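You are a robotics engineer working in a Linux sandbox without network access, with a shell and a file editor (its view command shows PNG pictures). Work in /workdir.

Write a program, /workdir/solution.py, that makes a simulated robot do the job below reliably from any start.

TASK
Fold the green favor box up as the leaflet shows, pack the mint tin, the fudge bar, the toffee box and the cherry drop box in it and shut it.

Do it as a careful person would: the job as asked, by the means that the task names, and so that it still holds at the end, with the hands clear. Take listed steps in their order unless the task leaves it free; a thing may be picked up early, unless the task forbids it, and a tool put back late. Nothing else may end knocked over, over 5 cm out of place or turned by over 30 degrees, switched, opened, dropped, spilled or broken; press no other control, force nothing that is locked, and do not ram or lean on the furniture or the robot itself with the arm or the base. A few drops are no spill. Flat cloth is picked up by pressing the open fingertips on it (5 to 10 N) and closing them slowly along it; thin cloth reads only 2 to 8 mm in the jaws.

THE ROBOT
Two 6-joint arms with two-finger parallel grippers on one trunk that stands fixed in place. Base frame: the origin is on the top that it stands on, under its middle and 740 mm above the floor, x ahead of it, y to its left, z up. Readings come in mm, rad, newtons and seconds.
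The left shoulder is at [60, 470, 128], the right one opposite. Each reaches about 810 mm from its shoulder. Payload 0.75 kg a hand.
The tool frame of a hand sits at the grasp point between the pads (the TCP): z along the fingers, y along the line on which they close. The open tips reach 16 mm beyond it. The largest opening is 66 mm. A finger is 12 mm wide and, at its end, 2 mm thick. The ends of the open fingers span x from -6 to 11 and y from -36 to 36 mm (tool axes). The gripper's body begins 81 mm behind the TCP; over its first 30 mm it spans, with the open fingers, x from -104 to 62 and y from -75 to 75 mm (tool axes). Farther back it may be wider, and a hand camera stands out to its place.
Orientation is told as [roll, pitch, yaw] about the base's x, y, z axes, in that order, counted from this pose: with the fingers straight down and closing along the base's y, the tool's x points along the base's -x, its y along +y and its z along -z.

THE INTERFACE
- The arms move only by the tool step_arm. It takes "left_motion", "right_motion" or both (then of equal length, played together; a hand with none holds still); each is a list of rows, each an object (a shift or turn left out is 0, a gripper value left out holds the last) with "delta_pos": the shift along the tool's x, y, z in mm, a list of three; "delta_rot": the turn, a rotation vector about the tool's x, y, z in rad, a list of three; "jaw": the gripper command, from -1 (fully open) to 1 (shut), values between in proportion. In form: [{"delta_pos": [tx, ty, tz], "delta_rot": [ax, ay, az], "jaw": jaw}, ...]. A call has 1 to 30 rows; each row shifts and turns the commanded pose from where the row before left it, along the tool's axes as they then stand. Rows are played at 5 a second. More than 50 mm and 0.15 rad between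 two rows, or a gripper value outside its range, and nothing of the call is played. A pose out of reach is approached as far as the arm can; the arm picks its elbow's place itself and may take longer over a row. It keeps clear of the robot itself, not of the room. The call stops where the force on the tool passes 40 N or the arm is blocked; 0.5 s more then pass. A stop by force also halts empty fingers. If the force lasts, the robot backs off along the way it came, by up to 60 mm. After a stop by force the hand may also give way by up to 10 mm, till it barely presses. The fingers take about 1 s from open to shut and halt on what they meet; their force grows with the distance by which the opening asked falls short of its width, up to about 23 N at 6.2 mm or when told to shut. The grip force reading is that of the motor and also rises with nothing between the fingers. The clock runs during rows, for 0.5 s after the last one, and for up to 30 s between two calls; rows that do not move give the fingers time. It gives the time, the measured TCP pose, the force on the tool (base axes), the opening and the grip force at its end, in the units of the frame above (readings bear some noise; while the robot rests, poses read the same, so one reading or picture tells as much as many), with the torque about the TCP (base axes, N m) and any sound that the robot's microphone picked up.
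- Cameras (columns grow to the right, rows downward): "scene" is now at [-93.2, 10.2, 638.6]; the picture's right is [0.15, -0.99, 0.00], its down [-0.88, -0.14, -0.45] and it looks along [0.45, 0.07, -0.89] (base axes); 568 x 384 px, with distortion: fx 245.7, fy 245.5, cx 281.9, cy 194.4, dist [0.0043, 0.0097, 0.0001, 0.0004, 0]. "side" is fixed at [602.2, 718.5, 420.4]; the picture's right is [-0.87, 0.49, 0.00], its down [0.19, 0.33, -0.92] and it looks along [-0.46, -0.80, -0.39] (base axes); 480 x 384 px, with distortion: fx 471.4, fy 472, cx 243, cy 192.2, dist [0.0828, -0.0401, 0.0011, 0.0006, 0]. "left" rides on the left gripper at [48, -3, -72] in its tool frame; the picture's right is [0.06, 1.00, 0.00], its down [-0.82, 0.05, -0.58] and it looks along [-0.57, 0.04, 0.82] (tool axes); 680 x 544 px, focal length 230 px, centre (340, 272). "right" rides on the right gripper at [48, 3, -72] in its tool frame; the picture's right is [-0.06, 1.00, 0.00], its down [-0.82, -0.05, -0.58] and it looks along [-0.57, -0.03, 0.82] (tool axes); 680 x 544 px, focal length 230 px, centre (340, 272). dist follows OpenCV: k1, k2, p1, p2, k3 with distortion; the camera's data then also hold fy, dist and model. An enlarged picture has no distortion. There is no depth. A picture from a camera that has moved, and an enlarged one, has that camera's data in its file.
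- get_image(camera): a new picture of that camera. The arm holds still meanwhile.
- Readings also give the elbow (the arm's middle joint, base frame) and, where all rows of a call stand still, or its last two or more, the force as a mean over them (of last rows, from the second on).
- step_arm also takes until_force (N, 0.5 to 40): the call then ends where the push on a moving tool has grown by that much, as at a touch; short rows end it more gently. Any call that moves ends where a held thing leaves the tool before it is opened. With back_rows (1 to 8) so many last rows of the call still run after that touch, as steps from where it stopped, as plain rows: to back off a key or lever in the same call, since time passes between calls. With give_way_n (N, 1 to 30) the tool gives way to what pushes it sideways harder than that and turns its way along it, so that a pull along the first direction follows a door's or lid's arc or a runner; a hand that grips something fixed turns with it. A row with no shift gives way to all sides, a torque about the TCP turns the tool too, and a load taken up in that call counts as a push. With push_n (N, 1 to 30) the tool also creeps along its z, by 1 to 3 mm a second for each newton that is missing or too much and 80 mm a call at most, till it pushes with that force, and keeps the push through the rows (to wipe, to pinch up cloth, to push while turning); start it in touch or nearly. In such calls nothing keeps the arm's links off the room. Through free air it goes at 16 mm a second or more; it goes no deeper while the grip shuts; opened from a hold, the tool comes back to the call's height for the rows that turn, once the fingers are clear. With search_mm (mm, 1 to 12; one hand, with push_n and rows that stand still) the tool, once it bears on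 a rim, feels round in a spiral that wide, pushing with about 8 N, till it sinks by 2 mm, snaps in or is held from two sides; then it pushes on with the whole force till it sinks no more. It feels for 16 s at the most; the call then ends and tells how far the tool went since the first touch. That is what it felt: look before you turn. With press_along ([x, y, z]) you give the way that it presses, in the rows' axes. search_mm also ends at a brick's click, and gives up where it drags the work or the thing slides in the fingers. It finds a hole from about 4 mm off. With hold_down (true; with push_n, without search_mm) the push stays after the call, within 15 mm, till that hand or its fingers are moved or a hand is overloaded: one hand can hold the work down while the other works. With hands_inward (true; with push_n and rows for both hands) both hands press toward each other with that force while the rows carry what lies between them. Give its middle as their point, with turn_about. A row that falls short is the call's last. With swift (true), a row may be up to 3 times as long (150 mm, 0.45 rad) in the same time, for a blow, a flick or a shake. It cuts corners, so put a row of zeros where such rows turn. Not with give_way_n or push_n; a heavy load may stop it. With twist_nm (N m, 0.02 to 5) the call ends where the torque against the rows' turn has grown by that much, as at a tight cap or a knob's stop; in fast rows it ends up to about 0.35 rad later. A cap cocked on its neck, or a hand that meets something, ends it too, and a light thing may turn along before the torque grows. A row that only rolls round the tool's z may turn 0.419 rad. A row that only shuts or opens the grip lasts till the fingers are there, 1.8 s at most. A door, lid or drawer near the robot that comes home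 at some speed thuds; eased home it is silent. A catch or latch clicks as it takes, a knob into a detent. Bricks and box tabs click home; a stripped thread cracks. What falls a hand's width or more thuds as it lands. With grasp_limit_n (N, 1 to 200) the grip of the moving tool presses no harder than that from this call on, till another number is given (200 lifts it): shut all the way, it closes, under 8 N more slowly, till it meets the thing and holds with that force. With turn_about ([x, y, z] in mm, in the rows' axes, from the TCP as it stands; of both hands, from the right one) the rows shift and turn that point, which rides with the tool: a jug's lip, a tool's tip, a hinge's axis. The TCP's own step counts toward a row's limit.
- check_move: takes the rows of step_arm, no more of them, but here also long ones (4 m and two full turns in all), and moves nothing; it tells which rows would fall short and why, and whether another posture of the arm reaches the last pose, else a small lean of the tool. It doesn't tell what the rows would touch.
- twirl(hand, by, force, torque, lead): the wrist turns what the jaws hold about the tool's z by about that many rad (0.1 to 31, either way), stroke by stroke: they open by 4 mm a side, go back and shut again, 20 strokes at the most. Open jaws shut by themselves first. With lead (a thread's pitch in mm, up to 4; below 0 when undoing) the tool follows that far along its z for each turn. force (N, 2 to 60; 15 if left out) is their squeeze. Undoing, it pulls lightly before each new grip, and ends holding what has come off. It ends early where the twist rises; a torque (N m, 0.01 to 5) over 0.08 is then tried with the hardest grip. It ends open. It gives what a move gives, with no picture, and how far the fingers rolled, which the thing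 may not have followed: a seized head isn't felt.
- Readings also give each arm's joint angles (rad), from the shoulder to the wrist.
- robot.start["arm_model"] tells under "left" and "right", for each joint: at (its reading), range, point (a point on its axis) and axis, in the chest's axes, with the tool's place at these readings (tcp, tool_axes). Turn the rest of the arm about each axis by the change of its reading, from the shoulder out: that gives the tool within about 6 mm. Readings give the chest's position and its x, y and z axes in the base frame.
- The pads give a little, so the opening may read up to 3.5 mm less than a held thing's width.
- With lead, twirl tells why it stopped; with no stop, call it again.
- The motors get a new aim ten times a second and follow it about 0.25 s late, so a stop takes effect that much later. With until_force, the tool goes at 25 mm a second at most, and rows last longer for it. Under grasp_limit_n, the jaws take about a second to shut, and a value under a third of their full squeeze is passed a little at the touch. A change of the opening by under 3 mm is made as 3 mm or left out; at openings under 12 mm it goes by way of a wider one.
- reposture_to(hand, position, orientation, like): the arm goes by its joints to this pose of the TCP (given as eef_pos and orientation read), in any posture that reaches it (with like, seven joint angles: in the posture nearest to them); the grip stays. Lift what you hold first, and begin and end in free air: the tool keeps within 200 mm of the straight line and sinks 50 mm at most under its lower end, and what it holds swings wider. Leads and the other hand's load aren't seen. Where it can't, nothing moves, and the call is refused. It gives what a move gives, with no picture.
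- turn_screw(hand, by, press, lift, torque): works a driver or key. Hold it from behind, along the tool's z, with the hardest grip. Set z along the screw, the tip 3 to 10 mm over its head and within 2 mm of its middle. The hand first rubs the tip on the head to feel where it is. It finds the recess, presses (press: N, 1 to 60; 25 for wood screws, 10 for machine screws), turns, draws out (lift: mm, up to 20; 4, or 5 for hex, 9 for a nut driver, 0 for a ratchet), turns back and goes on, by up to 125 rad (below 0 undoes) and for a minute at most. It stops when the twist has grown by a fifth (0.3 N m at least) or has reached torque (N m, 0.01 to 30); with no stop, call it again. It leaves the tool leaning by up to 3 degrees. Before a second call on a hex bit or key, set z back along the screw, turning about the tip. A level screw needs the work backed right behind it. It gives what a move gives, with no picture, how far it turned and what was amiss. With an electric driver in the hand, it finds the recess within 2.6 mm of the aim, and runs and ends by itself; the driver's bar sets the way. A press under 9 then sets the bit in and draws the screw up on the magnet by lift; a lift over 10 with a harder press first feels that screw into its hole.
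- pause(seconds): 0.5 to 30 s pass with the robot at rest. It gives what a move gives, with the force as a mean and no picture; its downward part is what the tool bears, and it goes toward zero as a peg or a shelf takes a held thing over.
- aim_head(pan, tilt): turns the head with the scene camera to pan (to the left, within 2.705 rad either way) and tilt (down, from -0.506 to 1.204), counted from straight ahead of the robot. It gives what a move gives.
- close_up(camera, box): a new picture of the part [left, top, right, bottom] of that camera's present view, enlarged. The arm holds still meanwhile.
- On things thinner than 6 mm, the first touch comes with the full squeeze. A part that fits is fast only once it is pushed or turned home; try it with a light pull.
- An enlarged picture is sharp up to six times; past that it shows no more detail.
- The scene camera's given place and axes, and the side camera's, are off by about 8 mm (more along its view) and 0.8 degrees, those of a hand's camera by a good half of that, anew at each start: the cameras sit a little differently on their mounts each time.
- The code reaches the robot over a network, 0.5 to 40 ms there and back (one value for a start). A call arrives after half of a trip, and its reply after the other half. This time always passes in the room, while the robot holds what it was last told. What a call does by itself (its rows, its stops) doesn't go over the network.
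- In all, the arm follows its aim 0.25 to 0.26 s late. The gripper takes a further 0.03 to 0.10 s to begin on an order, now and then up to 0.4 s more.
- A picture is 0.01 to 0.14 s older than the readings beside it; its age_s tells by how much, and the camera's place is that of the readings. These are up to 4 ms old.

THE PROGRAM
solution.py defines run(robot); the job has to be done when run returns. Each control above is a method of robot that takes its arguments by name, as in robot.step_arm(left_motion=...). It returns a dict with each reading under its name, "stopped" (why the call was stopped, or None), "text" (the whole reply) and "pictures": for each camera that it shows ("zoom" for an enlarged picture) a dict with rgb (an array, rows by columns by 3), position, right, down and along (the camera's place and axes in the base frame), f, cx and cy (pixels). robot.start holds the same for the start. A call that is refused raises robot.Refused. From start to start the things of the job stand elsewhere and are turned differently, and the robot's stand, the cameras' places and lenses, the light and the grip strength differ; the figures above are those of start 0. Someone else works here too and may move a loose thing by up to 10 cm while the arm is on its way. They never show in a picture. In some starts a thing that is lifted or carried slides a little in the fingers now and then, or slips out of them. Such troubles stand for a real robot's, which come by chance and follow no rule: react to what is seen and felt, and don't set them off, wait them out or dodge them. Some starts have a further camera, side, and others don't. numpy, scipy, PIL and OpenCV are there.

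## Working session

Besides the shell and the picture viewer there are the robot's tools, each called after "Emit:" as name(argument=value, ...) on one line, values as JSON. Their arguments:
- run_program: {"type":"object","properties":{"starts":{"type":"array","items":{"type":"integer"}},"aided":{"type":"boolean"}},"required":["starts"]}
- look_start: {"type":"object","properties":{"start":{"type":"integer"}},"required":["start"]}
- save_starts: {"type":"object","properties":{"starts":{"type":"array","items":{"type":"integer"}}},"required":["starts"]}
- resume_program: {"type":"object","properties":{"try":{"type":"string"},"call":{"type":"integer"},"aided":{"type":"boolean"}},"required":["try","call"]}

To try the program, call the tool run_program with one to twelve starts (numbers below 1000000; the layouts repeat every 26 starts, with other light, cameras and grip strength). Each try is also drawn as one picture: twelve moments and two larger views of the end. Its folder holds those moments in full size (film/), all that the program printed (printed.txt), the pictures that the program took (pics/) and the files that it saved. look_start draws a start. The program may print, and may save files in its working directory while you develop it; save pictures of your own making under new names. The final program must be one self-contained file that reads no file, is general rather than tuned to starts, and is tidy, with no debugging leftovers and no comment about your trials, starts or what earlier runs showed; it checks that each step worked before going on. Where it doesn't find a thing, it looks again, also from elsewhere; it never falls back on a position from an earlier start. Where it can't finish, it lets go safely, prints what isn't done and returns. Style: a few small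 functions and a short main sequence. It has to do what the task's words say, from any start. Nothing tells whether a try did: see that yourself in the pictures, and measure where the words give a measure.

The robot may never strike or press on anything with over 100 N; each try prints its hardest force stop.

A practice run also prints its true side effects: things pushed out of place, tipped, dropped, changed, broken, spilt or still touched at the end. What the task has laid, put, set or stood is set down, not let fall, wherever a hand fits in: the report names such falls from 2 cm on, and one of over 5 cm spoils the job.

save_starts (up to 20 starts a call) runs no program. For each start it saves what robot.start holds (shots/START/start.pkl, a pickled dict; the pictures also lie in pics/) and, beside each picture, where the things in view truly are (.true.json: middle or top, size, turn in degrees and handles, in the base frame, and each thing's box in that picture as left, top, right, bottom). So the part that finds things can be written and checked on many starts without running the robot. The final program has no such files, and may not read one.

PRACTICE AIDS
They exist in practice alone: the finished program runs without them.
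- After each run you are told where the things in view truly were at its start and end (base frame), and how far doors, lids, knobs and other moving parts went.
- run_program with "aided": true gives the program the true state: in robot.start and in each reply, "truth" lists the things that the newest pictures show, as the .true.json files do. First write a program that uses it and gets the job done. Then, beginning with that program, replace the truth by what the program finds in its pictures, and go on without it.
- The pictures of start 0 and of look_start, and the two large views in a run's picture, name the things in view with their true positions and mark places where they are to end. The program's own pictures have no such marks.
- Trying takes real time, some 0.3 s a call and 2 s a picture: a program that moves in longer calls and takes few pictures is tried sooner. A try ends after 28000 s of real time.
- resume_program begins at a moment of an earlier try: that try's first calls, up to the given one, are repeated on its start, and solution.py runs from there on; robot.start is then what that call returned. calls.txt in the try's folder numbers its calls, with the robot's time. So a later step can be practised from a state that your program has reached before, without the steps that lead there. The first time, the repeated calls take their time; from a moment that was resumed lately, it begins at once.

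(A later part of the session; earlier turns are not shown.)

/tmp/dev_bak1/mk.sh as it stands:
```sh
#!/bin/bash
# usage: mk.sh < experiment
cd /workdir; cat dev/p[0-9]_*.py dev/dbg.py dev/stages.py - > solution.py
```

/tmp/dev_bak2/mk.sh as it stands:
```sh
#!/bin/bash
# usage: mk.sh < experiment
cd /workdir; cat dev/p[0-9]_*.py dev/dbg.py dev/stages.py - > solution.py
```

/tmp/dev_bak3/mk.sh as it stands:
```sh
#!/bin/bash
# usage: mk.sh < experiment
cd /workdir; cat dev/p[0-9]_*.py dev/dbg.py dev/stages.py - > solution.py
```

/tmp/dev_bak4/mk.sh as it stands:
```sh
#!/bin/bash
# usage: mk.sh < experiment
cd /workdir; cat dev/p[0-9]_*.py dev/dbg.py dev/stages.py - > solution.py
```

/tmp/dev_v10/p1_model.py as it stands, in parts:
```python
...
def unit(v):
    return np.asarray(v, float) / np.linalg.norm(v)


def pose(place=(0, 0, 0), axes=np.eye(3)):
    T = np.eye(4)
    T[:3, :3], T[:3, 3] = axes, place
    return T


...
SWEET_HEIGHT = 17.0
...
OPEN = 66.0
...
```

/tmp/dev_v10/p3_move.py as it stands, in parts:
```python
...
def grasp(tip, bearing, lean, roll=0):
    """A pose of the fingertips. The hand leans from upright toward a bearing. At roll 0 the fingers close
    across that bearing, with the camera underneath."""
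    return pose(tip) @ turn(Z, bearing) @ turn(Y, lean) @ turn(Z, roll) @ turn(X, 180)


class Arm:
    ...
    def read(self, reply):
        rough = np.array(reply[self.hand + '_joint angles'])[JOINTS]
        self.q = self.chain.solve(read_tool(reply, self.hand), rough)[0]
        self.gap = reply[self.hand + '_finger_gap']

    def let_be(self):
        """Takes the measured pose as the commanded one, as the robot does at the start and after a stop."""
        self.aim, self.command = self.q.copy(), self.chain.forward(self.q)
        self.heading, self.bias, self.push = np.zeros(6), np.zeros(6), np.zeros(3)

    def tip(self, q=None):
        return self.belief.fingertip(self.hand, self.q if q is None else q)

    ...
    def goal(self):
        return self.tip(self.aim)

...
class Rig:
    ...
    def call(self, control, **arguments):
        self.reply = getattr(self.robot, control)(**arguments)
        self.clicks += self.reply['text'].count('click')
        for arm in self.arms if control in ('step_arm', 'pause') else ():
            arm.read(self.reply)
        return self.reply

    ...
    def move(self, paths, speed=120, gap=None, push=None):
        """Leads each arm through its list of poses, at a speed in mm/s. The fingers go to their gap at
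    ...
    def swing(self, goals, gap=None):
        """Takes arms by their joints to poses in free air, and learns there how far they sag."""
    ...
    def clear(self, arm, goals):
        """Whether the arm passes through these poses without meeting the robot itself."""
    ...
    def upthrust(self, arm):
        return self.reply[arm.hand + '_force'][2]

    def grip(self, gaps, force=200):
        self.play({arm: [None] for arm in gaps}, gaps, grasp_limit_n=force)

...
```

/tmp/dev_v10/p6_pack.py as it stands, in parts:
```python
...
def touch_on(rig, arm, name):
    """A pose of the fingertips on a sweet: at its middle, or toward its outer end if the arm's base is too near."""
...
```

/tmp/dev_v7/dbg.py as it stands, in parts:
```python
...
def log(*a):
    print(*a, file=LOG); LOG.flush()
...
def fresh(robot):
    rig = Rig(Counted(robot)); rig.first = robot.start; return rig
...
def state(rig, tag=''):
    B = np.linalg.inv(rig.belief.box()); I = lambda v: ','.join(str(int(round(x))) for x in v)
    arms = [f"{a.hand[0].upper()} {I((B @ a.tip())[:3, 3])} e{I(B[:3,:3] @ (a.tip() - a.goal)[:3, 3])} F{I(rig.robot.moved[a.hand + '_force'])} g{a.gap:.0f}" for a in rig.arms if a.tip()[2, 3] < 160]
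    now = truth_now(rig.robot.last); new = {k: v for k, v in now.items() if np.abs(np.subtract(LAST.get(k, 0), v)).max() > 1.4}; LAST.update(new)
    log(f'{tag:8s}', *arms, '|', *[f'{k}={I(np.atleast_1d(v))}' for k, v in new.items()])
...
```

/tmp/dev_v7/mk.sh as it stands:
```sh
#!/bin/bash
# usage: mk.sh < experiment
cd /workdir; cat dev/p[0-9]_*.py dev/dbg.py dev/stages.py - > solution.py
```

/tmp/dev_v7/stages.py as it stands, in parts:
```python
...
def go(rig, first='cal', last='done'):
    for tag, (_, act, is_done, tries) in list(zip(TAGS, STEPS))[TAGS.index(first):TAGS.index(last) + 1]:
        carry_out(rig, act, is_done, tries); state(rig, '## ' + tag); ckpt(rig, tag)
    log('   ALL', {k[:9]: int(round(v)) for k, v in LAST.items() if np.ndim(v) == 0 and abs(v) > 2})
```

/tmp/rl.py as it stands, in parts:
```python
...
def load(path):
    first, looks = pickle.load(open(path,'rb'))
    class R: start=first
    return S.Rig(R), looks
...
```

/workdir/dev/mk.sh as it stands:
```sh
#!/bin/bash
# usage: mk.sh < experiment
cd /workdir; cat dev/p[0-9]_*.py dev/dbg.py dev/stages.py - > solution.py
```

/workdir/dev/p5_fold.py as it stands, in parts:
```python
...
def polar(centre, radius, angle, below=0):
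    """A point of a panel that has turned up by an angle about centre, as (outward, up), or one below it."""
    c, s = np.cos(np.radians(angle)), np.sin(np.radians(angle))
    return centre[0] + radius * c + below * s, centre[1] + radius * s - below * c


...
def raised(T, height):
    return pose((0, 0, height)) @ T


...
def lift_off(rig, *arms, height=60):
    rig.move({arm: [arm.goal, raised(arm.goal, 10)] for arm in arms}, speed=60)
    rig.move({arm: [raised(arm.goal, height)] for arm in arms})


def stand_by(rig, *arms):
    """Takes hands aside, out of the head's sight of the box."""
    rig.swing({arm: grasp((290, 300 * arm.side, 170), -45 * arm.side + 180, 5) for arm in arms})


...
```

```bash
cd /workdir; sed -n '1,300p' dev/p6_pack.py
```

```text
# ---------------------------------------------------------------- packing

GRIP_HEIGHT, CARRY_HEIGHT, HALF_TURN = 6.0, 32.0, np.array([0, 0, 180])
# Where each sweet is let down in the box, in the order of packing. The first two are then pushed to the back wall.
SLOT = {'mint tin': (-5, 43), 'fudge bar': (-8, -37), 'toffee box': (8, -40.5), 'cherry drop box': (11, 39)}


def over(place, height):
    """The upright grasp across a sweet that lies at x, y with its length along a bearing."""
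    return grasp((*place[:2], height), place[2], 0)


def offset(place, other):
    """The least shift and turn from one place of a sweet to another."""
    x, y, bearing = np.subtract(place, other)
    return np.array([x, y, (bearing + 90) % 180 - 90])


def table_views(rig):
    """Pairs of views of the table on either side of the box: from the head, then from the hands."""
    yield [rig.scene_view([(x, arm.side * y, 0) for x in (-40, rig.edge) for y in (40, 580)]) for arm in rig.arms]
    for bearing in (135, 30, 240):
        goals = {arm: grasp((230, 290 * arm.side, 150), bearing * arm.side, 5) for arm in rig.arms}
        rig.swing(goals, gap=rig.both(OPEN))
        yield [rig.hand_view(arm) for arm in rig.arms]


def in_box(rig, place):
    return (np.abs(apply(np.linalg.inv(rig.belief.box()), (*place, 0))[:2]) < (FLOOR_X, FLOOR_Y)).all()


def on_table(rig, place):
    """Whether a place is on the table, and neither in the box nor under the robot's trunk."""
    return (-50 < place[0] < rig.edge and rig.ends[0] < place[1] < rig.ends[1]
            and np.hypot(*place) > 70 and not in_box(rig, place))


def survey(rig, names):
    """Finds sweets on the table. A sight of one near its known place only confirms that place."""
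    best = {name: (0, None) for name in names}
    for views in table_views(rig):
        for name in names:
            sights = [find_sweet(view, name, partial(on_table, rig)) for view in views]
            best[name] = max(best[name], *sights, key=lambda sight: sight[0])
        if min(score for score, _ in best.values()) > 0.82:
            break
    for name, (score, place) in best.items():
        versus(rig, 'survey', name, score, place)
        if score < 0.5:
            raise Failed(f'the {name} is not in sight')
        near = (18, 18, 30) if score > 0.82 else (30, 30, 90)
        if name not in rig.sweets or (np.abs(offset(place, rig.sweets[name])) > near).any():
            rig.sweets[name] = place


def confirm(rig, arm, name, place):
    """The exact place of a sweet under an open hand, if it still lies about where it was."""
    score, seen = find_sweet(rig.hand_view(arm), name, partial(on_table, rig)); versus(rig, 'hover', name, score, seen)
    if score > 0.82:
        rig.sweets[name] = seen
    if score < 0.6 or np.abs(offset(seen, place)).max() > 12:
        raise Failed(f'the {name} is not where it was')
    return place + offset(seen, place)


def card_at(way):
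    return np.vstack([apply(pose((x, y, 0)) @ turn(Z, yaw), EDGE_POINT[::3]) for x, y, yaw in way])


def swept(rig):
    """Points of the table that the card and the folding hands will pass over."""
    square, turned = (rig.edge - OVERHANG, 0, 0), (rig.edge - OVERHANG - 4, 0, -180)
    now = rig.belief['box'][[0, 1, 5]]
    way = [*np.linspace(now, square, 6), *half_turn(square, turned), *np.linspace(turned, HOME, 4)]
    hands = [(HOME[0] + x, side * y, 0) for x in (-37, 13) for side in (1, -1) for y in range(200, 360, 25)]
    return np.vstack([card_at(way), hands])


def room(name, place, points):
    """The distance between a sweet's outline and the nearest of the points."""
    local = apply(np.linalg.inv(over(place, 0)), points)[:, :2]
    return np.linalg.norm(np.maximum(np.abs(local) - np.array(SWEETS[name][:2]) / 2, 0), axis=1).min()


def free_spot(rig, arm, name, bearing, points):
    """The nearest place in easy reach where a sweet has room."""
    rings = [(*(place[:2] + polar((0, 0), 45, angle)), 0) for other, place in rig.sweets.items() if other != name
             for angle in range(0, 360, 30)]
    points = np.vstack([points, *rings])
    grid = [(x, arm.side * y) for x in range(15, int(rig.edge) - 44, 10) for y in range(180, 560, 10)]
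    spots = [np.array([*at, bearing]) for at in grid if np.hypot(*(at - arm.chain.points[0][:2])) > 205]
    now = rig.sweets[name]
    return min(spots, key=lambda spot: np.hypot(*(spot - now)[:2]) - 100 * min(room(name, spot, points), 25))


def slide(rig, arm, touch, *way):
    """Slides a sweet along under the fingertips, lowering them in small steps whenever it does not bear them."""
    rig.grip({arm: 16})
    rig.move({arm: [raised(touch, 34), raised(touch, 26)]}, speed=60)
    borne = rig.upthrust(arm) + 6
    for a, b in zip((touch, *way), way):
        for share in np.linspace(0, 1, 2 + int(np.linalg.norm((b - a)[:3, 3]) / 15))[1:]:
            while rig.upthrust(arm) < borne and arm.goal[2, 3] > touch[2, 3] - 6:
                rig.move({arm: [raised(arm.goal, -1.5)]})
            state(rig, 'pressed')
            rig.move({arm: [raised(between(a, b, share), arm.goal[2, 3] - touch[2, 3])]}, speed=45)
    state(rig, 'drawn')
    lift_off(rig, arm, height=70)


def touch_on(rig, arm, name):
    """A pose of the fingertips on a sweet: at its middle, or toward its outer end if the arm's base is too near."""
    middle, base = rig.sweets[name][:2], arm.chain.points[0][:2]
    half = np.array(polar((0, 0), SWEETS[name][0] / 2, rig.sweets[name][2]))
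    for share in (0, 0.35, 0.7):
        point = middle + share * half * np.sign(half @ (middle - base))
        away = unit(point - base)
        bearing = np.degrees(np.arctan2(away[1], away[0]))
        for lean in (5, 15, 25, 35, 45):
            touch = grasp((*(point + 3 * away), SWEET_HEIGHT + lean / 11), bearing, lean, 180)
            if rig.clear(arm, [raised(pose((*(-5 * away), 0)) @ touch, z) for z in (70, 50, 30, 15, -4)]):
                log('touch', share, lean)
                return touch
    raise Failed(f'the {name} lies out of reach')


def draw_out(rig, arm, name):
    """Slides a sweet to a free spot, away from the arm's base or whatever else leaves the hand no room."""
    place, touch = rig.sweets[name], touch_on(rig, arm, name)
    card = np.vstack([apply(T, EDGE_POINT[EDGE_PANEL == k]) for k, T in enumerate(rig.belief.panels())])
    spot = free_spot(rig, arm, name, place[2], card)
    rig.swing({arm: raised(touch, 60)}, gap={arm: OPEN})
    rig.move({arm: [raised(touch, 42)]})
    seen = confirm(rig, arm, name, place)
    slide(rig, arm, *(pose((*(at - place)[:2], 0)) @ touch for at in (seen, spot)))
    rig.sweets[name] = spot
    stand_by(rig, arm)


def wrist_roll(arm, place):
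    try:
        return arm.posture_for(over(place, GRIP_HEIGHT))[5]
    except Failed:
        return 10


def grasp_for(rig, arm, place, then):
    """The grasp on a sweet that turns the wrist least on the way to its next place, if the arm can make one."""
    inward = arm.chain.points[0][:2] - place[:2]
    for option in sorted((place, place + HALF_TURN), key=lambda p: abs(wrist_roll(arm, p) - wrist_roll(arm, then))):
        nearer = option + (*(12 * unit(inward)), 0)
        if np.linalg.norm(inward) > 178 and wrist_roll(arm, nearer) < 10 \
                and rig.clear(arm, [over(nearer, z) for z in (80, 60, 40, 25, 12, 0)]):
            return option


def is_hemmed_in(rig, name):
    """Whether another sweet or a wall of the box stands where the open fingers would go."""
    T = over(rig.sweets[name], 0)
    tips = apply(T, [(x, y, 0) for x in (-10, 10) for y in (-40, -30, 30, 40)])
    knuckles = apply(T, [(x, y, 0) for x in (-28, 28) for y in (-62, 62)])
    return (any(room(other, place, tips) < 4 for other, place in rig.sweets.items() if other != name)
            or any(in_box(rig, point[:2]) for point in knuckles))


def check_hold(arm, name):
    if not -5 < arm.gap - SWEETS[name][1] < 2:
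        raise Failed(f'the {name} is not in the hand')


def take(rig, arm, name, then):
    """Grips a sweet and lifts it a little."""
    place = grasp_for(rig, arm, rig.sweets[name], then)
    if place is None or is_hemmed_in(rig, name):
        draw_out(rig, arm, name)
        raise Failed(f'the {name} had to be drawn clear first')
    rig.swing({arm: over(place, 80)}, gap={arm: OPEN})
    for height in (45, 25):
        rig.move({arm: [over(place, height)]}, speed=80)
        place = confirm(rig, arm, name, place)
    rig.move({arm: [over(place, 24)]}, speed=60)
    rig.settle(arm, within=1.2)
    rig.move({arm: [over(place, GRIP_HEIGHT)]}, speed=25)
    rig.settle(arm, within=1.5)
    rig.grip({arm: 0}); state(rig, 'gripped')
    check_hold(arm, name)
    arm.taken_from = place
    rig.move({arm: [over(place, CARRY_HEIGHT)]}, speed=60)


def carry(rig, arm, place):
    """Swings a held sweet low over the table. An arc that would near the table's edge is drawn in halfway."""
    goal = over(place, CARRY_HEIGHT)
    halfway = arm.tip((arm.aim + arm.posture_for(goal)) / 2)
    drawn_in = pose((rig.edge - 50 - halfway[0, 3], 0, 0)) @ halfway
    if halfway[0, 3] > rig.edge - 35 and rig.clear(arm, [drawn_in]):
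        rig.swing({arm: drawn_in})
    rig.swing({arm: goal})


def set_down(rig, arm, name, spot, level):
    """Lets a held sweet down at a spot, allowing for how it sits in the fingers."""
    check_hold(arm, name)
    tip = arm.tip()[:3]
    heights = tip[2, 3] - GRIP_HEIGHT + np.array([0, SWEET_HEIGHT])
    score, seen = find_sweet(rig.hand_view(arm), name, lambda place: np.hypot(*(place - tip[:2, 3])) < 35, heights); versus(rig, 'in hand', name, score, seen)
    along = np.clip((seen[:2] - tip[:2, 3]) @ tip[:2, 0], -15, 15) if score > 0.7 else 0
    down = over(spot, level + GRIP_HEIGHT) @ pose((-along, 0, 0)); log('along', round(along, 1))
    rig.move({arm: [raised(down, 20)]}, speed=80)
    rig.settle(arm)
    rig.move({arm: [down]}, speed=40); state(rig, 'down')
    arm.taken_from = None
    rig.grip({arm: SWEETS[name][1] + 4})
    rig.move({arm: [raised(down, 25)]}, speed=80)


def in_the_way(rig):
    points = swept(rig)
    return [name for name, place in rig.sweets.items() if room(name, place, points) < 12]


def clear_table(rig):
    """Moves the sweets that lie where the box will be folded."""
    if not rig.sweets:
        survey(rig, SWEETS)
    for name in in_the_way(rig):
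        arm = rig.nearer(rig.sweets[name])
        spot = free_spot(rig, arm, name, -90 * arm.side, swept(rig)); log('spot', name, spot)
        spot = min(spot, spot + HALF_TURN, key=lambda option: abs(wrist_roll(arm, option)))
        take(rig, arm, name, spot)
        carry(rig, arm, spot)
        set_down(rig, arm, name, spot, 0)
        rig.sweets[name] = spot
        retreat(rig)


def table_is_clear(rig):
    survey(rig, SWEETS)
    return not in_the_way(rig)


def shove(rig, arm, name):
    """Pushes a sweet in the box against the back wall with the shut fingers."""
    (x, y), width = SLOT[name], SWEETS[name][1]
    ahead, home = (rig.belief.box() @ over((a, y, 90 * arm.facing), 9) for a in (x + width / 2 + 12, width - 50))
    rig.move({arm: [raised(arm.goal, 1), raised(ahead, 25)]}, gap={arm: 0}, speed=40)
    rig.move({arm: [ahead, home]}, speed=50); state(rig, 'shoved')
    rig.move({arm: [raised(between(home, ahead, 0.2), 10)]})


def find_in_box(rig, name):
    """A sweet's place in the box frame, if it lies in the box. Only its top is lit there."""
    box, top = rig.belief.box(), CARD + SWEET_HEIGHT
    view = rig.scene_view(apply(box, [(x, y, z) for x in (-90, 90) for y in (-140, 140) for z in (0, WALL)]))
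    score, place = find_sweet(view, name, partial(in_box, rig), (top - 1, top)); log('  in box', name, round(score, 2))
    if score > 0.5:
        return np.r_[apply(np.linalg.inv(box), (*place[:2], 0))[:2], place[2] - rig.belief['box'][5]]


def arrange(rig, name, place):
    """Slides a sweet that lies amiss in the box to its place, by way of the front row."""
    box, (x, y) = rig.belief.box(), SLOT[name]
    arm = rig.nearer(apply(box, (x, y, 0)))
    goal = np.array([x if x > 0 else -20, y, 90 * arm.facing])
    start = goal + offset(place, goal)
    start[:2] = np.clip(start[:2], (-24, -62), (24, 62))
    way = [box @ over(at, CARD + SWEET_HEIGHT) for at in (start, (16, start[1], goal[2]), (16, *goal[1:]), goal)]
    rig.swing({arm: raised(way[0], 70)})
    slide(rig, arm, *way)
    if x < 0:
        shove(rig, arm, name)


def level_for(rig, name):
    """The height at which a sweet is let go: over the floor, or over another sweet that lies in its place."""
    def outline(name, place):
        return cv2.convexHull(np.float32(sweet_corners(name, place)[:4, :2]))

    slot = outline(name, (*SLOT[name], 90))
    if any(cv2.intersectConvexConvex(slot, outline(*other))[0] > 100 for other in rig.packed.items()):
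        return CARD + SWEET_HEIGHT
    return CARD + (4 if SLOT[name][0] > 0 else 0)


def pack(rig, name):
    if name in rig.packed:
        return arrange(rig, name, rig.packed[name])
    survey(rig, [name])
    arm, box, (x, y) = rig.nearer(rig.sweets[name]), rig.belief.box(), SLOT[name]
    bearing, level = rig.belief['box'][5] + 90 * arm.facing, level_for(rig, name)
    door, spot = (np.r_[apply(box, (x, b, 0))[:2], bearing] for b in (170 * arm.facing, y))
    take(rig, arm, name, spot)
    carry(rig, arm, door)
    check_hold(arm, name)
    rig.move({arm: [over(door, 72), over(spot, 72)]})
    set_down(rig, arm, name, spot, level)
    if level == CARD:
        shove(rig, arm, name)
```

View /workdir/runs/105_start694796/film.png

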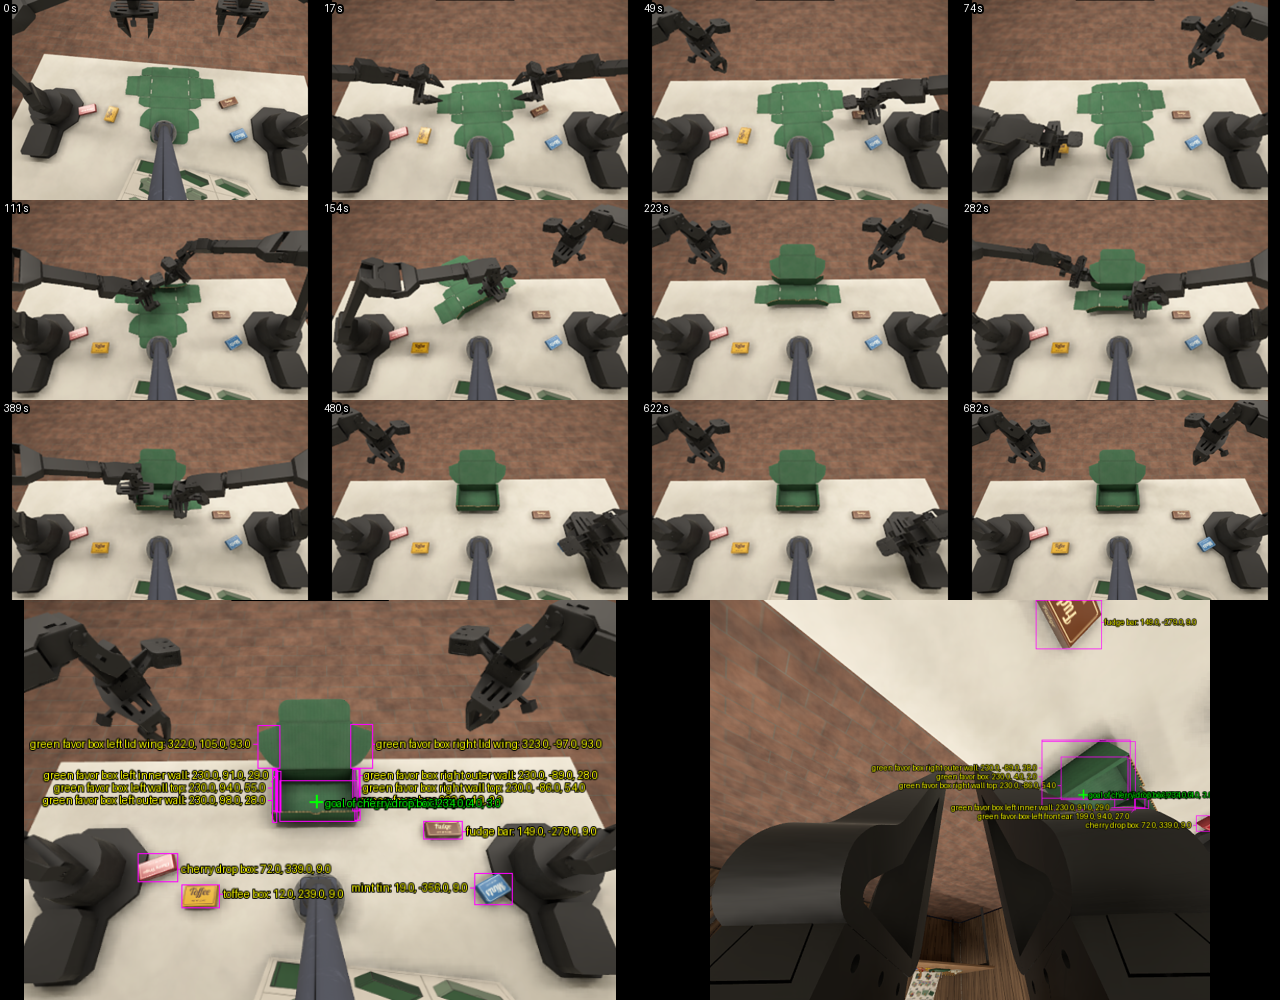

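```bash
cd /workdir; d=runs/105_start694796; ls $d $d/pics | head -30; ls $d/pics | tail -24; wc -l $d/calls.txt; sed -n '350,420p' $d/calls.txt | cut -c1-260
```

```text
runs/105_start694796:
calls.txt
film
film.png
pics
printed.txt
solution.py

runs/105_start694796/pics:
000_left.json
000_left.png
000_right.json
000_right.png
000_scene.json
000_scene.png
000_side.json
000_side.png
002_scene.json
002_scene.png
004_scene.json
004_scene.png
005_left.json
005_left.png
006_right.json
006_right.png
008_left.json
008_left.png
009_right.json
009_right.png
012_left.json
507_zoom.json
507_zoom.png
508_zoom.json
508_zoom.png
509_zoom.json
509_zoom.png
510_zoom.json
510_zoom.png
514_right.json
514_right.png
550_zoom.json
550_zoom.png
551_zoom.json
551_zoom.png
552_zoom.json
552_zoom.png
553_zoom.json
553_zoom.png
557_right.json
557_right.png
593_zoom.json
593_zoom.png
594_zoom.json
594_zoom.png
548 runs/105_start694796/calls.txt
350 520.9 s step_arm
351 521.6 s step_arm
352 522.3 s step_arm
353 523.0 s step_arm
354 523.7 s step_arm
355 524.5 s step_arm
356 525.2 s step_arm
357 525.9 s step_arm
358 526.6 s step_arm
359 527.3 s step_arm
360 528.0 s step_arm
361 528.8 s step_arm
362 529.5 s step_arm
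363 530.2 s step_arm
364 530.9 s step_arm
365 531.6 s step_arm
366 532.3 s step_arm
367 533.0 s step_arm
368 534.1 s step_arm
369 535.0 s step_arm
370 535.9 s step_arm
371 536.8 s step_arm
372 537.7 s step_arm
373 538.6 s step_arm
374 539.6 s step_arm
375 540.7 s step_arm
376 543.6 s step_arm
377 544.4 s step_arm
378 544.4 s close_up
379 544.6 s close_up
380 544.7 s close_up
381 544.7 s close_up
382 545.0 s check_move
383 548.4 s step_arm
384 549.1 s step_arm
385 549.1 s get_image
386 550.5 s step_arm
387 551.4 s step_arm
388 552.1 s step_arm
389 552.8 s step_arm
390 553.5 s step_arm
391 554.3 s step_arm
392 555.0 s step_arm
393 555.7 s step_arm
394 556.5 s step_arm
395 557.2 s step_arm
396 557.9 s step_arm
397 558.6 s step_arm
398 559.4 s step_arm
399 560.1 s step_arm
400 560.8 s step_arm
401 561.5 s step_arm
402 562.2 s step_arm
403 563.0 s step_arm
404 563.7 s step_arm
405 564.4 s step_arm
406 565.1 s step_arm
407 565.8 s step_arm
408 566.5 s step_arm
409 567.2 s step_arm
410 568.2 s step_arm
411 569.1 s step_arm
412 570.0 s step_arm
413 570.9 s step_arm
414 571.9 s step_arm
415 572.8 s step_arm
416 573.7 s step_arm
417 574.8 s step_arm
418 577.8 s step_arm
419 578.5 s step_arm
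420 578.5 s close_up
```

```bash
cd /workdir; d=runs/105_start694796; ls $d/pics | grep png | tail -32 | tr '\n' ' '; python3 - <<'E'
import cv2,json,glob,numpy as np
d='/workdir/runs/105_start694796/pics/'
fs=[f for f in sorted(glob.glob(d+'*_right.png')) if int(f.split('/')[-1][:3])>330][:4]
ims=[]
for f in fs:
    j=json.load(open(f[:-3]+'json')); print(f.split('/')[-1], {k:np.round(j[k],2).tolist() for k in ('position','along','down') if k in j})
    im=cv2.imread(f); im=(255*(im/255.)**.7).astype(np.uint8); cv2.putText(im,f.split('/')[-1],(5,20),0,.7,(0,0,255),2); ims.append(im)
ims+= [0*ims[0]]*(4-len(ims))
cv2.imwrite('/workdir/tmp/v.png',np.vstack([np.hstack(ims[:2]),np.hstack(ims[2:])]))
E
sed -n '300,350p' $d/calls.txt | awk '{printf "%s:%s ", $1, substr($4,1,5)}'; sed -n '300,330p' dev/p6_pack.py; grep -n "SWEETS =" -A4 dev/p1_model.py
```

```text
334_zoom.png 335_zoom.png 336_zoom.png 337_zoom.png 342_right.png 378_zoom.png 379_zoom.png 380_zoom.png 381_zoom.png 385_right.png 421_zoom.png 422_zoom.png 423_zoom.png 424_zoom.png 428_right.png 464_zoom.png 465_zoom.png 466_zoom.png 467_zoom.png 471_right.png 507_zoom.png 508_zoom.png 509_zoom.png 510_zoom.png 514_right.png 550_zoom.png 551_zoom.png 552_zoom.png 553_zoom.png 557_right.png 593_zoom.png 594_zoom.png 342_right.png {'position': [23.5, -382.2, 147.2], 'along': [-0.17, 0.5, -0.85], 'down': [-0.32, 0.79, 0.53]}
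385_right.png {'position': [26.0, -380.5, 154.7], 'along': [-0.16, 0.5, -0.85], 'down': [-0.3, 0.79, 0.53]}
428_right.png {'position': [24.9, -381.4, 167.0], 'along': [-0.16, 0.5, -0.85], 'down': [-0.3, 0.79, 0.53]}
471_right.png {'position': [26.4, -381.4, 166.1], 'along': [-0.17, 0.5, -0.85], 'down': [-0.3, 0.79, 0.53]}
300:step_ 301:get_i 302:step_ 303:step_ 304:step_ 305:step_ 306:step_ 307:step_ 308:step_ 309:step_ 310:step_ 311:step_ 312:step_ 313:step_ 314:step_ 315:step_ 316:step_ 317:step_ 318:step_ 319:step_ 320:step_ 321:step_ 322:step_ 323:step_ 324:step_ 325:step_ 326:step_ 327:step_ 328:step_ 329:step_ 330:step_ 331:step_ 332:step_ 333:step_ 334:step_ 335:step_ 336:close 337:close 338:close 339:close 340:check 341:step_ 342:step_ 343:get_i 344:step_ 345:step_ 346:step_ 347:step_ 348:step_ 349:step_ 350:step_         shove(rig, arm, name)


def is_packed(rig, name):
    """Whether a sweet lies clear of where the tuck and the wings go, and in its row unless it was slid already."""
    look(rig, {'lid': rig.belief['lid'][0]}, spread=4)
    was_slid = rig.packed.pop(name, None) is not None
    place = find_in_box(rig, name); log('   at', place)
    if place is None:
        return False
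    rig.packed[name] = place
    rig.sweets.pop(name, None)
    corners, (x, y) = sweet_corners(name, place), SLOT[name]
    front, side = corners[:, 0].max(), np.abs(corners[:, 1]).max()
    in_row = abs(place[1] - y) < 15 and (x > 0 or front < SWEETS[name][1] - 45)
    return front < 44 and side < 82 and (in_row or was_slid)
155:SWEETS = {'fudge bar': (75, 34, (304, 342)), 'cherry drop box': (70, 36, (345, 395)),
156-          'mint tin': (60, 40, (105, 165)), 'toffee box': (65, 42, (265, 303))}
157-
158-
159-def sweet_corners(name, place, heights=(0, SWEET_HEIGHT)):
```

View /workdir/tmp/v.png

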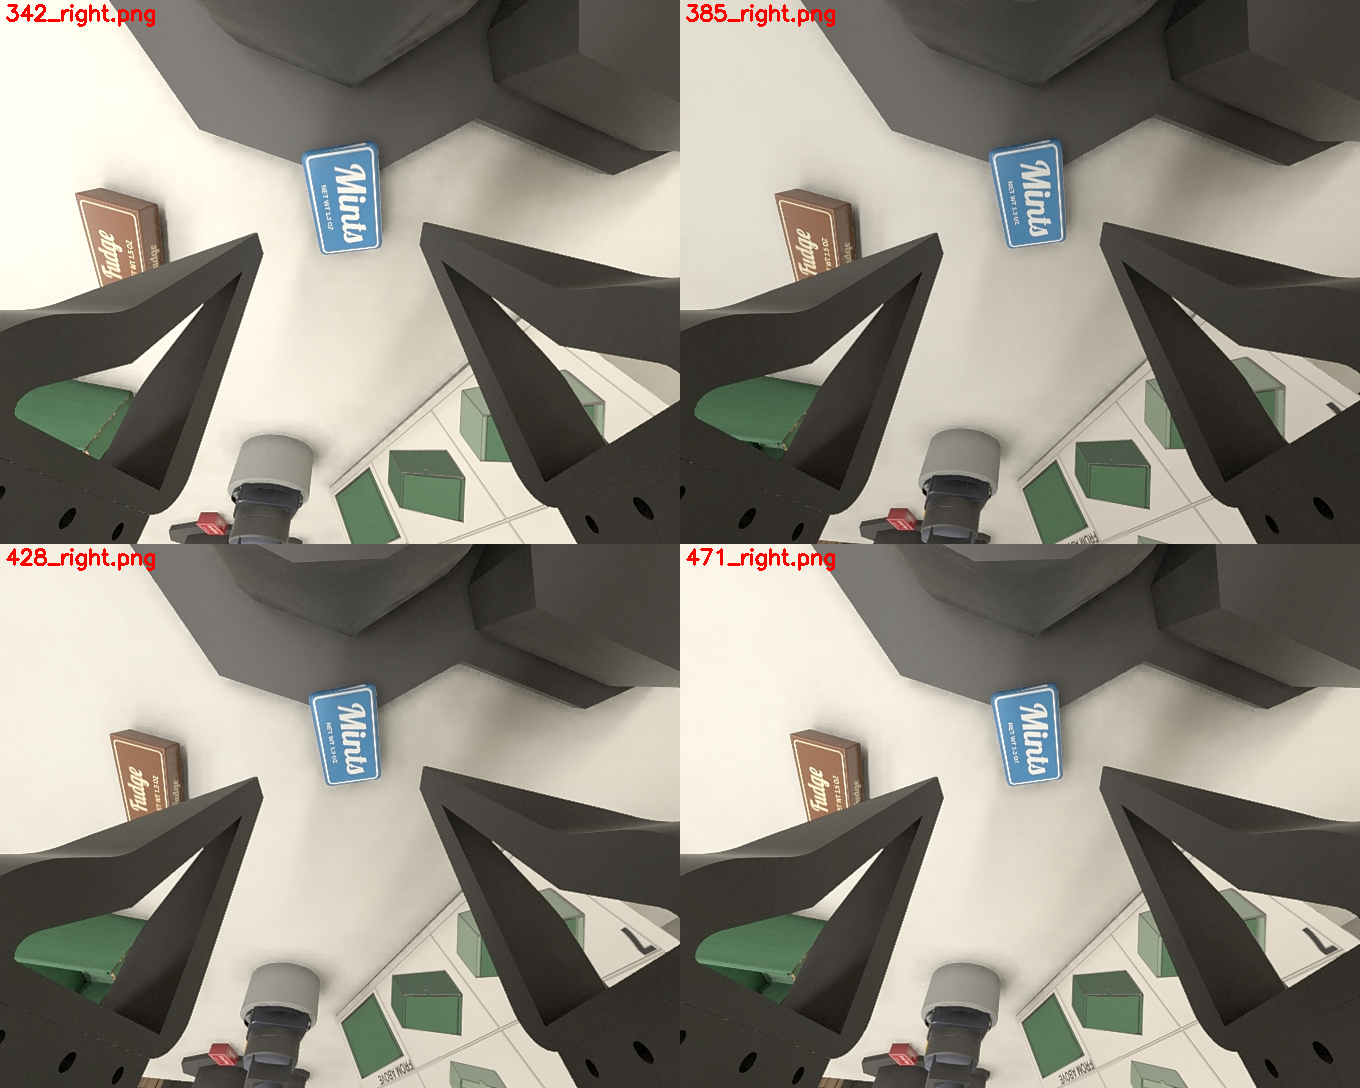

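```bash
cd /workdir; dev/mk.sh <<'E'
def experiment(robot):
    rig = fresh(robot); go(rig, 'cal', 'cal')
    arm = rig.right; name = 'mint tin'; place = np.array([19., -356, 116])
    middle, base = place[:2], arm.chain.points[0][:2]
    half = np.array(polar((0, 0), 30, place[2]))
    def touch_for(share, lean):
        point = middle + share * half * np.sign(half @ (middle - base)); away = unit(point - base)
        return grasp((*(point + 3 * away), SWEET_HEIGHT + lean / 11), np.degrees(np.arctan2(away[1], away[0])), lean, 180), away
    for share in (0, 0.35, 0.7):
        for lean in (5, 15, 25, 35, 45):
            touch, away = touch_for(share, lean); out = []
            for m, low in ((5, -4), (10, -8), (15, -12)):
                try: ok = rig.clear(arm, [raised(pose((*(-m * away), 0)) @ touch, z) for z in (70, 50, 30, 15, low)])
                except Failed as e: ok = 'F'
                out.append(ok)
                if ok is False and m == 5 and share == 0: log(rig.reply['text'][:330])
            log(share, lean, out)
    rig.sweets[name] = place
    for k in range(2):
        touch = touch_on(rig, arm, name) if k == 0 else touch_for(0.35, 25)[0]
        rig.swing({arm: raised(touch, 60)}, gap={arm: OPEN}); rig.move({arm: [raised(touch, 42)]}); state(rig, 'hover')
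        rig.grip({arm: 16}); rig.move({arm: [raised(touch, 34), raised(touch, 26)]}, speed=60)
        while arm.goal[2, 3] > touch[2, 3] - 6:
            rig.move({arm: [raised(arm.goal, -1.5)]})
            log(round(arm.goal[2, 3], 1), (arm.tip() - arm.goal)[:3, 3], round(rig.upthrust(arm), 1), arm.q - arm.aim if 0 else np.round(np.degrees(arm.q)), len(rig.reply['text']))
        log(rig.reply['text'][:900])
        lift_off(rig, arm, height=70); state(rig, 'lifted'); stand_by(rig, arm); log('aside', (arm.tip() - arm.goal)[:3, 3], arm.sag)
        if k == 0:
            r = rig.reply; log(r['right_eef_pos'], r['right_orientation'])
            r = rig.call('reposture_to', hand='right', position=r['right_eef_pos'], orientation=r['right_orientation'], like=r['right_joint angles'])
            log(r['text'][:300]); log(r['right_eef_pos'], r['right_orientation'])
            arm.read(r); arm.let_be(); stand_by(rig, arm); log('aside', (arm.tip() - arm.goal)[:3, 3], arm.sag)
E
```

```text
(no output)
```

Emit:
run_program(starts=[839499], aided=true)

```text
start 839499: the program ran to its end; ended at 90 s after 131 calls; force stops 0; side effects: none; picture: runs/106_start839499/film.png
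truly, at the start (base frame, mm): green favor box middle [264.0, -20.0, 2.0], turned 66.0 degrees; mint tin middle [285.0, -310.0, 9.0], turned -92.0 degrees; green favor box inside top [260.0, -19.0, 3.0], turned 66.0 degrees; fudge bar middle [313.0, -438.0, 9.0], turned -135.0 degrees; toffee box middle [54.0, 249.0, 9.0], turned -58.0 degrees; cherry drop box middle [202.0, 362.0, 9.0], turned -98.0 degrees; green favor box right wall top middle [325.0, 117.0, 2.0], turned to 0.0 degrees (shut 90.0, open 0.0); green favor box right inner wall middle [337.0, 144.0, 2.0], turned to 0.0 degrees (shut 90.0, open 0.0); green favor box right outer wall middle [313.0, 90.0, 2.0], turned to -0.0 degrees (shut 90.0, open 0.0); green favor box right front ear middle [382.0, 51.0, 2.0], turned to -0.0 degrees (shut 90.0, open 0.0); green favor box right back ear middle [237.0, 116.0, 2.0], turned to 0.0 degrees (shut 90.0, open 0.0); green favor box left front ear middle [290.0, -156.0, 2.0], turned to -0.0 degrees (shut 90.0, open 0.0); green favor box left inner wall middle [191.0, -184.0, 2.0], turned to 0.0 degrees (shut 90.0, open 0.0); green favor box left wall top middle [203.0, -157.0, 2.0], turned to 0.0 degrees (shut 90.0, open 0.0); green favor box front wall middle [337.0, -53.0, 2.0], turned to 0.0 degrees (shut 90.0, open 0.0); green favor box left outer wall middle [215.0, -130.0, 2.0], turned to -0.0 degrees (shut 90.0, open 0.0)
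truly, at the end (base frame, mm): green favor box middle [264.0, -20.0, 2.0], turned 66.0 degrees; mint tin middle [285.0, -310.0, 9.0], turned -92.0 degrees; green favor box inside top [260.0, -19.0, 3.0], turned 66.0 degrees; fudge bar middle [313.0, -438.0, 9.0], turned -135.0 degrees; toffee box middle [54.0, 249.0, 9.0], turned -58.0 degrees; cherry drop box middle [202.0, 362.0, 9.0], turned -98.0 degrees; green favor box left front ear middle [290.0, -156.0, 2.0], turned to -0.0 degrees (shut 90.0, open 0.0); green favor box left inner wall middle [191.0, -184.0, 2.0], turned to 0.0 degrees (shut 90.0, open 0.0); green favor box left wall top middle [203.0, -157.0, 2.0], turned to 0.0 degrees (shut 90.0, open 0.0); green favor box right inner wall middle [337.0, 144.0, 2.0], turned to 0.0 degrees (shut 90.0, open 0.0); green favor box left outer wall middle [215.0, -130.0, 2.0], turned to -0.0 degrees (shut 90.0, open 0.0); green favor box right wall top middle [325.0, 117.0, 2.0], turned to 0.0 degrees (shut 90.0, open 0.0); green favor box right back ear middle [237.0, 116.0, 2.0], turned to 0.0 degrees (shut 90.0, open 0.0); green favor box right outer wall middle [313.0, 90.0, 2.0], turned to -0.0 degrees (shut 90.0, open 0.0); green favor box right lid wing middle [158.0, 137.0, 2.0], turned to 0.0 degrees (shut 90.0, open 0.0); green favor box front wall middle [337.0, -53.0, 2.0], turned to 0.0 degrees (shut 90.0, open 0.0)
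truly, parts that move: green favor box right wall top turns from 90 (shut) to 0 (open) degrees: 0 at the start, 0 to 0 on the way, 0 at the end; green favor box right inner wall turns from 90 (shut) to 0 (open) degrees: 0 at the start, 0 to 0 on the way, 0 at the end; green favor box right outer wall turns from 90 (shut) to 0 (open) degrees: -0 at the start, -0 to -0 on the way, -0 at the end; green favor box right front ear turns from 90 (shut) to 0 (open) degrees: -0 at the start, -0 to -0 on the way, -0 at the end; green favor box right back ear turns from 90 (shut) to 0 (open) degrees: 0 at the start, 0 to 0 on the way, 0 at the end; green favor box left front ear turns from 90 (shut) to 0 (open) degrees: -0 at the start, -0 to -0 on the way, -0 at the end; green favor box left inner wall turns from 90 (shut) to 0 (open) degrees: 0 at the start, 0 to 0 on the way, 0 at the end; green favor box left wall top turns from 90 (shut) to 0 (open) degrees: 0 at the start, 0 to 0 on the way, 0 at the end
```

```bash
cd /workdir; cp /tmp/final_v10.py solution.py; sed -n '/CKPT cal/,$p' runs/106_start839499/log.txt | cut -c1-420
```

```text
CKPT cal call 24 t 29.3
   ALL {}
right hand would fall short: row 12 (row 12: the arm would meet the robot's body; short by 16.0 mm and 0.0 rad; no clear posture reaches the last pose from here; it does with the tool turned by [-0.122, -0.227, 0.017] rad about the base axes)
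0 5 [False, False, False]
0 15 [True, False, False]
0 25 [True, False, False]
0 35 [True, False, False]
0 45 [True, True, False]
0.35 5 [True, True, False]
0.35 15 [True, True, True]
0.35 25 [True, True, True]
0.35 35 [True, True, True]
0.35 45 [True, True, True]
0.7 5 [True, True, True]
0.7 15 [True, True, True]
0.7 25 [True, True, True]
0.7 35 [True, True, True]
0.7 45 [True, True, True]
touch 0 15
hover    R -85,-404,59 e3,0,-2 F0,0,3 g66 |
42.9 [ 2.5 -1.2 -2.9] 3.2 [109. -22. 149.   3.  68.   0.] 786
41.4 [ 2.4 -0.9 -2.4] 3.3 [109. -22. 149.   3.  68.   0.] 788
39.9 [ 2.5 -1.7 -3.1] 4.1 [109. -22. 149.   3.  68.   1.] 787
38.4 [ 2.8 -2.1 -2.8] 3.2 [109. -22. 150.   3.  67.   0.] 787
36.9 [ 2.9 -1.6 -2.8] 3.7 [109. -21. 150.   3.  67.   0.] 788
35.4 [ 2.6 -1.2 -2.3] 3.3 [109. -21. 150.   3.  66.   0.] 788
33.9 [ 2.4 -1.1 -3.2] 2.9 [109. -21. 150.   3.  66.   0.] 790
32.4 [ 2.5 -1.1 -2.7] 3.4 [109. -20. 150.   3.  66.   0.] 791
30.9 [ 2.7 -1.4 -3.3] 3.1 [109. -20. 150.   3.  65.   0.] 791
29.4 [ 2.8 -1.9 -3. ] 3.8 [109. -20. 151.   3.  65.   0.] 790
27.9 [ 2.7 -1.5 -2.8] 3.0 [109. -20. 151.   3.  64.   0.] 786
26.4 [ 2.8 -1.5 -2.6] 3.5 [109. -19. 151.   3.  64.   0.] 787
24.9 [ 2.7 -1.8 -3.3] 2.5 [109. -19. 151.   3.  63.   0.] 787
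23.4 [ 2.4 -2.1 -2.8] 3.9 [109. -19. 151.   3.  63.   1.] 781
21.9 [ 2.2 -1.5 -2.3] 4.0 [109. -18. 151.   3.  63.   1.] 786
20.4 [ 2.4 -1.9 -1.9] 4.3 [109. -18. 151.   3.  62.   1.] 783
18.9 [ 2.4 -1.3 -1.9] 4.2 [109. -18. 151.   3.  62.   0.] 787
17.4 [ 2.4 -0.9 -1.8] 4.4 [109. -17. 151.   3.  61.   0.] 786
15.9 [ 2.5 -1.  -1.3] 3.8 [109. -17. 151.   3.  61.   0.] 782
14.4 [ 2.7 -1.5 -2.1] 3.5 [109. -17. 152.   3.  61.   0.] 784
12.9 [ 2.6 -1.  -1.8] 3.9 [109. -16. 152.   3.  60.   0.] 785
11.4 [ 2.4 -0.9 -1.3] 2.5 [109. -16. 152.   3.  60.   0.] 788
time_s: 54.8
left_eef_pos: [289.5, 296.0, 194.6]
left_orientation: [-0.091, -0.122, -0.723]
left_force: [1.1, -1.5, -0.6]
left_torque: [-0.05, -0.02, -0.03]
left_finger_gap: 66.0
left_finger_force: 0.1
left_joint angles: [0.574, -0.298, 0.0, 2.004, 0.112, 1.332, -0.176]
left_elbow: [33.9, 487.1, 431.9]
right_eef_pos: [8.1, -349.0, 26.2]
right_orientation: [0.04, 0.267, 1.864]
right_force: [-0.4, 0.6, 2.5]
right_torque: [-0.16, -0.1, -0.01]
right_finger_gap: 15.8
right_finger_force: 0.1
right_joint angles: [1.901, -0.283, 0.0, 2.648, 0.058, 1.044, 0.005]
right_elbow: [68.1, -495.0, 433.1]
right joints allow a turn about the tool's z of: [0.0, -0.175]
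chest position: [-0.1, 0.2, 128.0]
chest axes: [[1.0, 0.0, 0.0], [0.0, 1.0, 0.0], [0.0, 0.0, 1.0]]
head pan, tilt: [-0.002, 1.101]
lifted   R -87,-402,90 e0,3,-1 F-1,1,-4 g16 |
aside [-2.1  2.1  0.4] [ 0.7  1.  -0.6]
[286.7, -293.6, 189.3] [0.075, -0.106, 0.758]
time_s: 61.1
left_eef_pos: [289.3, 296.0, 195.1]
left_orientation: [-0.091, -0.122, -0.723]
left_force: [1.0, -1.6, -0.1]
left_torque: [-0.02, 0.0, -0.02]
left_finger_gap: 66.0
left_finger_force: 0.1
left_joint angles: [0.574, -0.3, 0.0, 2.004, 0.11, 1.332, -0.176]
left_elbow: [33.1, 487.0, 431.7]
r
[287.4, -294.1, 189.1] [0.075, -0.106, 0.756]
aside [-0.3 -1.2 -4.5] [ 0.6  0.7 -1.9]
hover    R -95,-399,61 e1,-2,-1 F1,0,2 g66 |
43.8 [ 0.8 -3.7 -1. ] 3.3 [109. -11. 142.   4.  75.  -1.] 788
42.3 [ 0.9 -4.  -0.8] 2.8 [109. -11. 142.   4.  74.  -1.] 786
40.8 [ 1.  -4.4 -0.4] 3.3 [109. -11. 142.   4.  74.  -1.] 788
39.3 [ 0.6 -4.5 -1.3] 2.7 [110. -10. 143.   4.  73.  -1.] 789
37.8 [ 0.5 -4.5 -1.1] 3.0 [110. -10. 143.   4.  73.  -1.] 791
36.3 [ 0.7 -4.9 -1.2] 3.7 [109. -10. 143.   4.  73.  -1.] 787
34.8 [ 0.4 -4.6 -1. ] 3.6 [109. -10. 143.   4.  72.  -1.] 789
33.3 [ 0.8 -4.9 -1. ] 3.6 [109. -10. 143.   4.  72.  -1.] 790
31.8 [ 0.9 -5.2 -0.9] 3.8 [109.  -9. 143.   4.  72.  -1.] 785
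30.3 [ 1.1 -5.3 -1.3] 3.3 [109.  -9. 143.   4.  71.  -1.] 789
28.8 [ 0.8 -4.9 -1.2] 2.9 [109.  -9. 143.   4.  71.  -1.] 790
27.3 [ 0.7 -5.  -0.9] 2.7 [109.  -9. 144.   4.  70.  -1.] 787
25.8 [ 0.8 -4.9 -0.5] 2.6 [109.  -8. 144.   4.  70.  -1.] 790
24.3 [ 0.7 -5.1 -1.4] 3.6 [110.  -8. 144.   4.  69.  -0.] 787
22.8 [ 0.7 -5.3  0. ] 4.2 [110.  -8. 144.   4.  69.  -0.] 788
21.3 [ 0.9 -4.8 -0.3] 3.8 [109.  -8. 144.   4.  69.  -1.] 788
19.8 [ 0.9 -5.2 -1.1] 3.2 [109.  -7. 144.   4.  68.  -1.] 783
18.3 [ 1.  -5.5 -1. ] 3.1 [109.  -7. 144.   4.  68.  -1.] 785
16.8 [ 1.1 -5.7 -1. ] 3.0 [109.  -7. 145.   4.  68.  -1.] 787
15.3 [ 1.4 -5.7 -1. ] 2.8 [109.  -6. 145.   4.  67.  -1.] 786
13.8 [ 1.2 -6.1 -1.2] 3.5 [109.  -6. 145.   4.  67.  -1.] 789
12.3 [ 1.  -6.2 -1.5] 3.3 [109.  -6. 145.   4.  66.  -1.] 786
time_s: 84.7
left_eef_pos: [289.1, 296.3, 196.2]
left_orientation: [-0.089, -0.126, -0.723]
left_force: [1.8, -1.4, -1.2]
left_torque: [0.02, -0.01, 0.01]
left_finger_gap: 66.0
left_finger_force: 0.1
left_joint angles: [0.574, -0.304, 0.0, 2.004, 0.11, 1.332, -0.175]
left_elbow: [32.0, 488.0, 431.9]
right_eef_pos: [0.7, -342.4, 25.4]
right_orientation: [0.059, 0.443, 1.89]
right_force: [-0.1, 0.5, 3.3]
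right_torque: [-0.13, -0.1, 0.0]
right_finger_gap: 16.1
right_finger_force: 0.0
right_joint angles: [1.909, -0.101, 0.0, 2.529, 0.073, 1.157, -0.014]
right_elbow: [49.9, -442.9, 433.0]
right joints allow a turn about the tool's z of: [2.967, -2.967]
chest position: [-0.1, 0.2, 128.0]
chest axes: [[1.0, 0.0, 0.0], [0.0, 1.0, 0.0], [0.0, 0.0, 1.0]]
head pan, tilt: [-0.002, 1.101]
lifted   R -95,-400,92 e1,-2,0 F0,0,-5 g16 |
aside [-2.4  0.4 -4.4] [ 0.3  0.1 -4. ]
```

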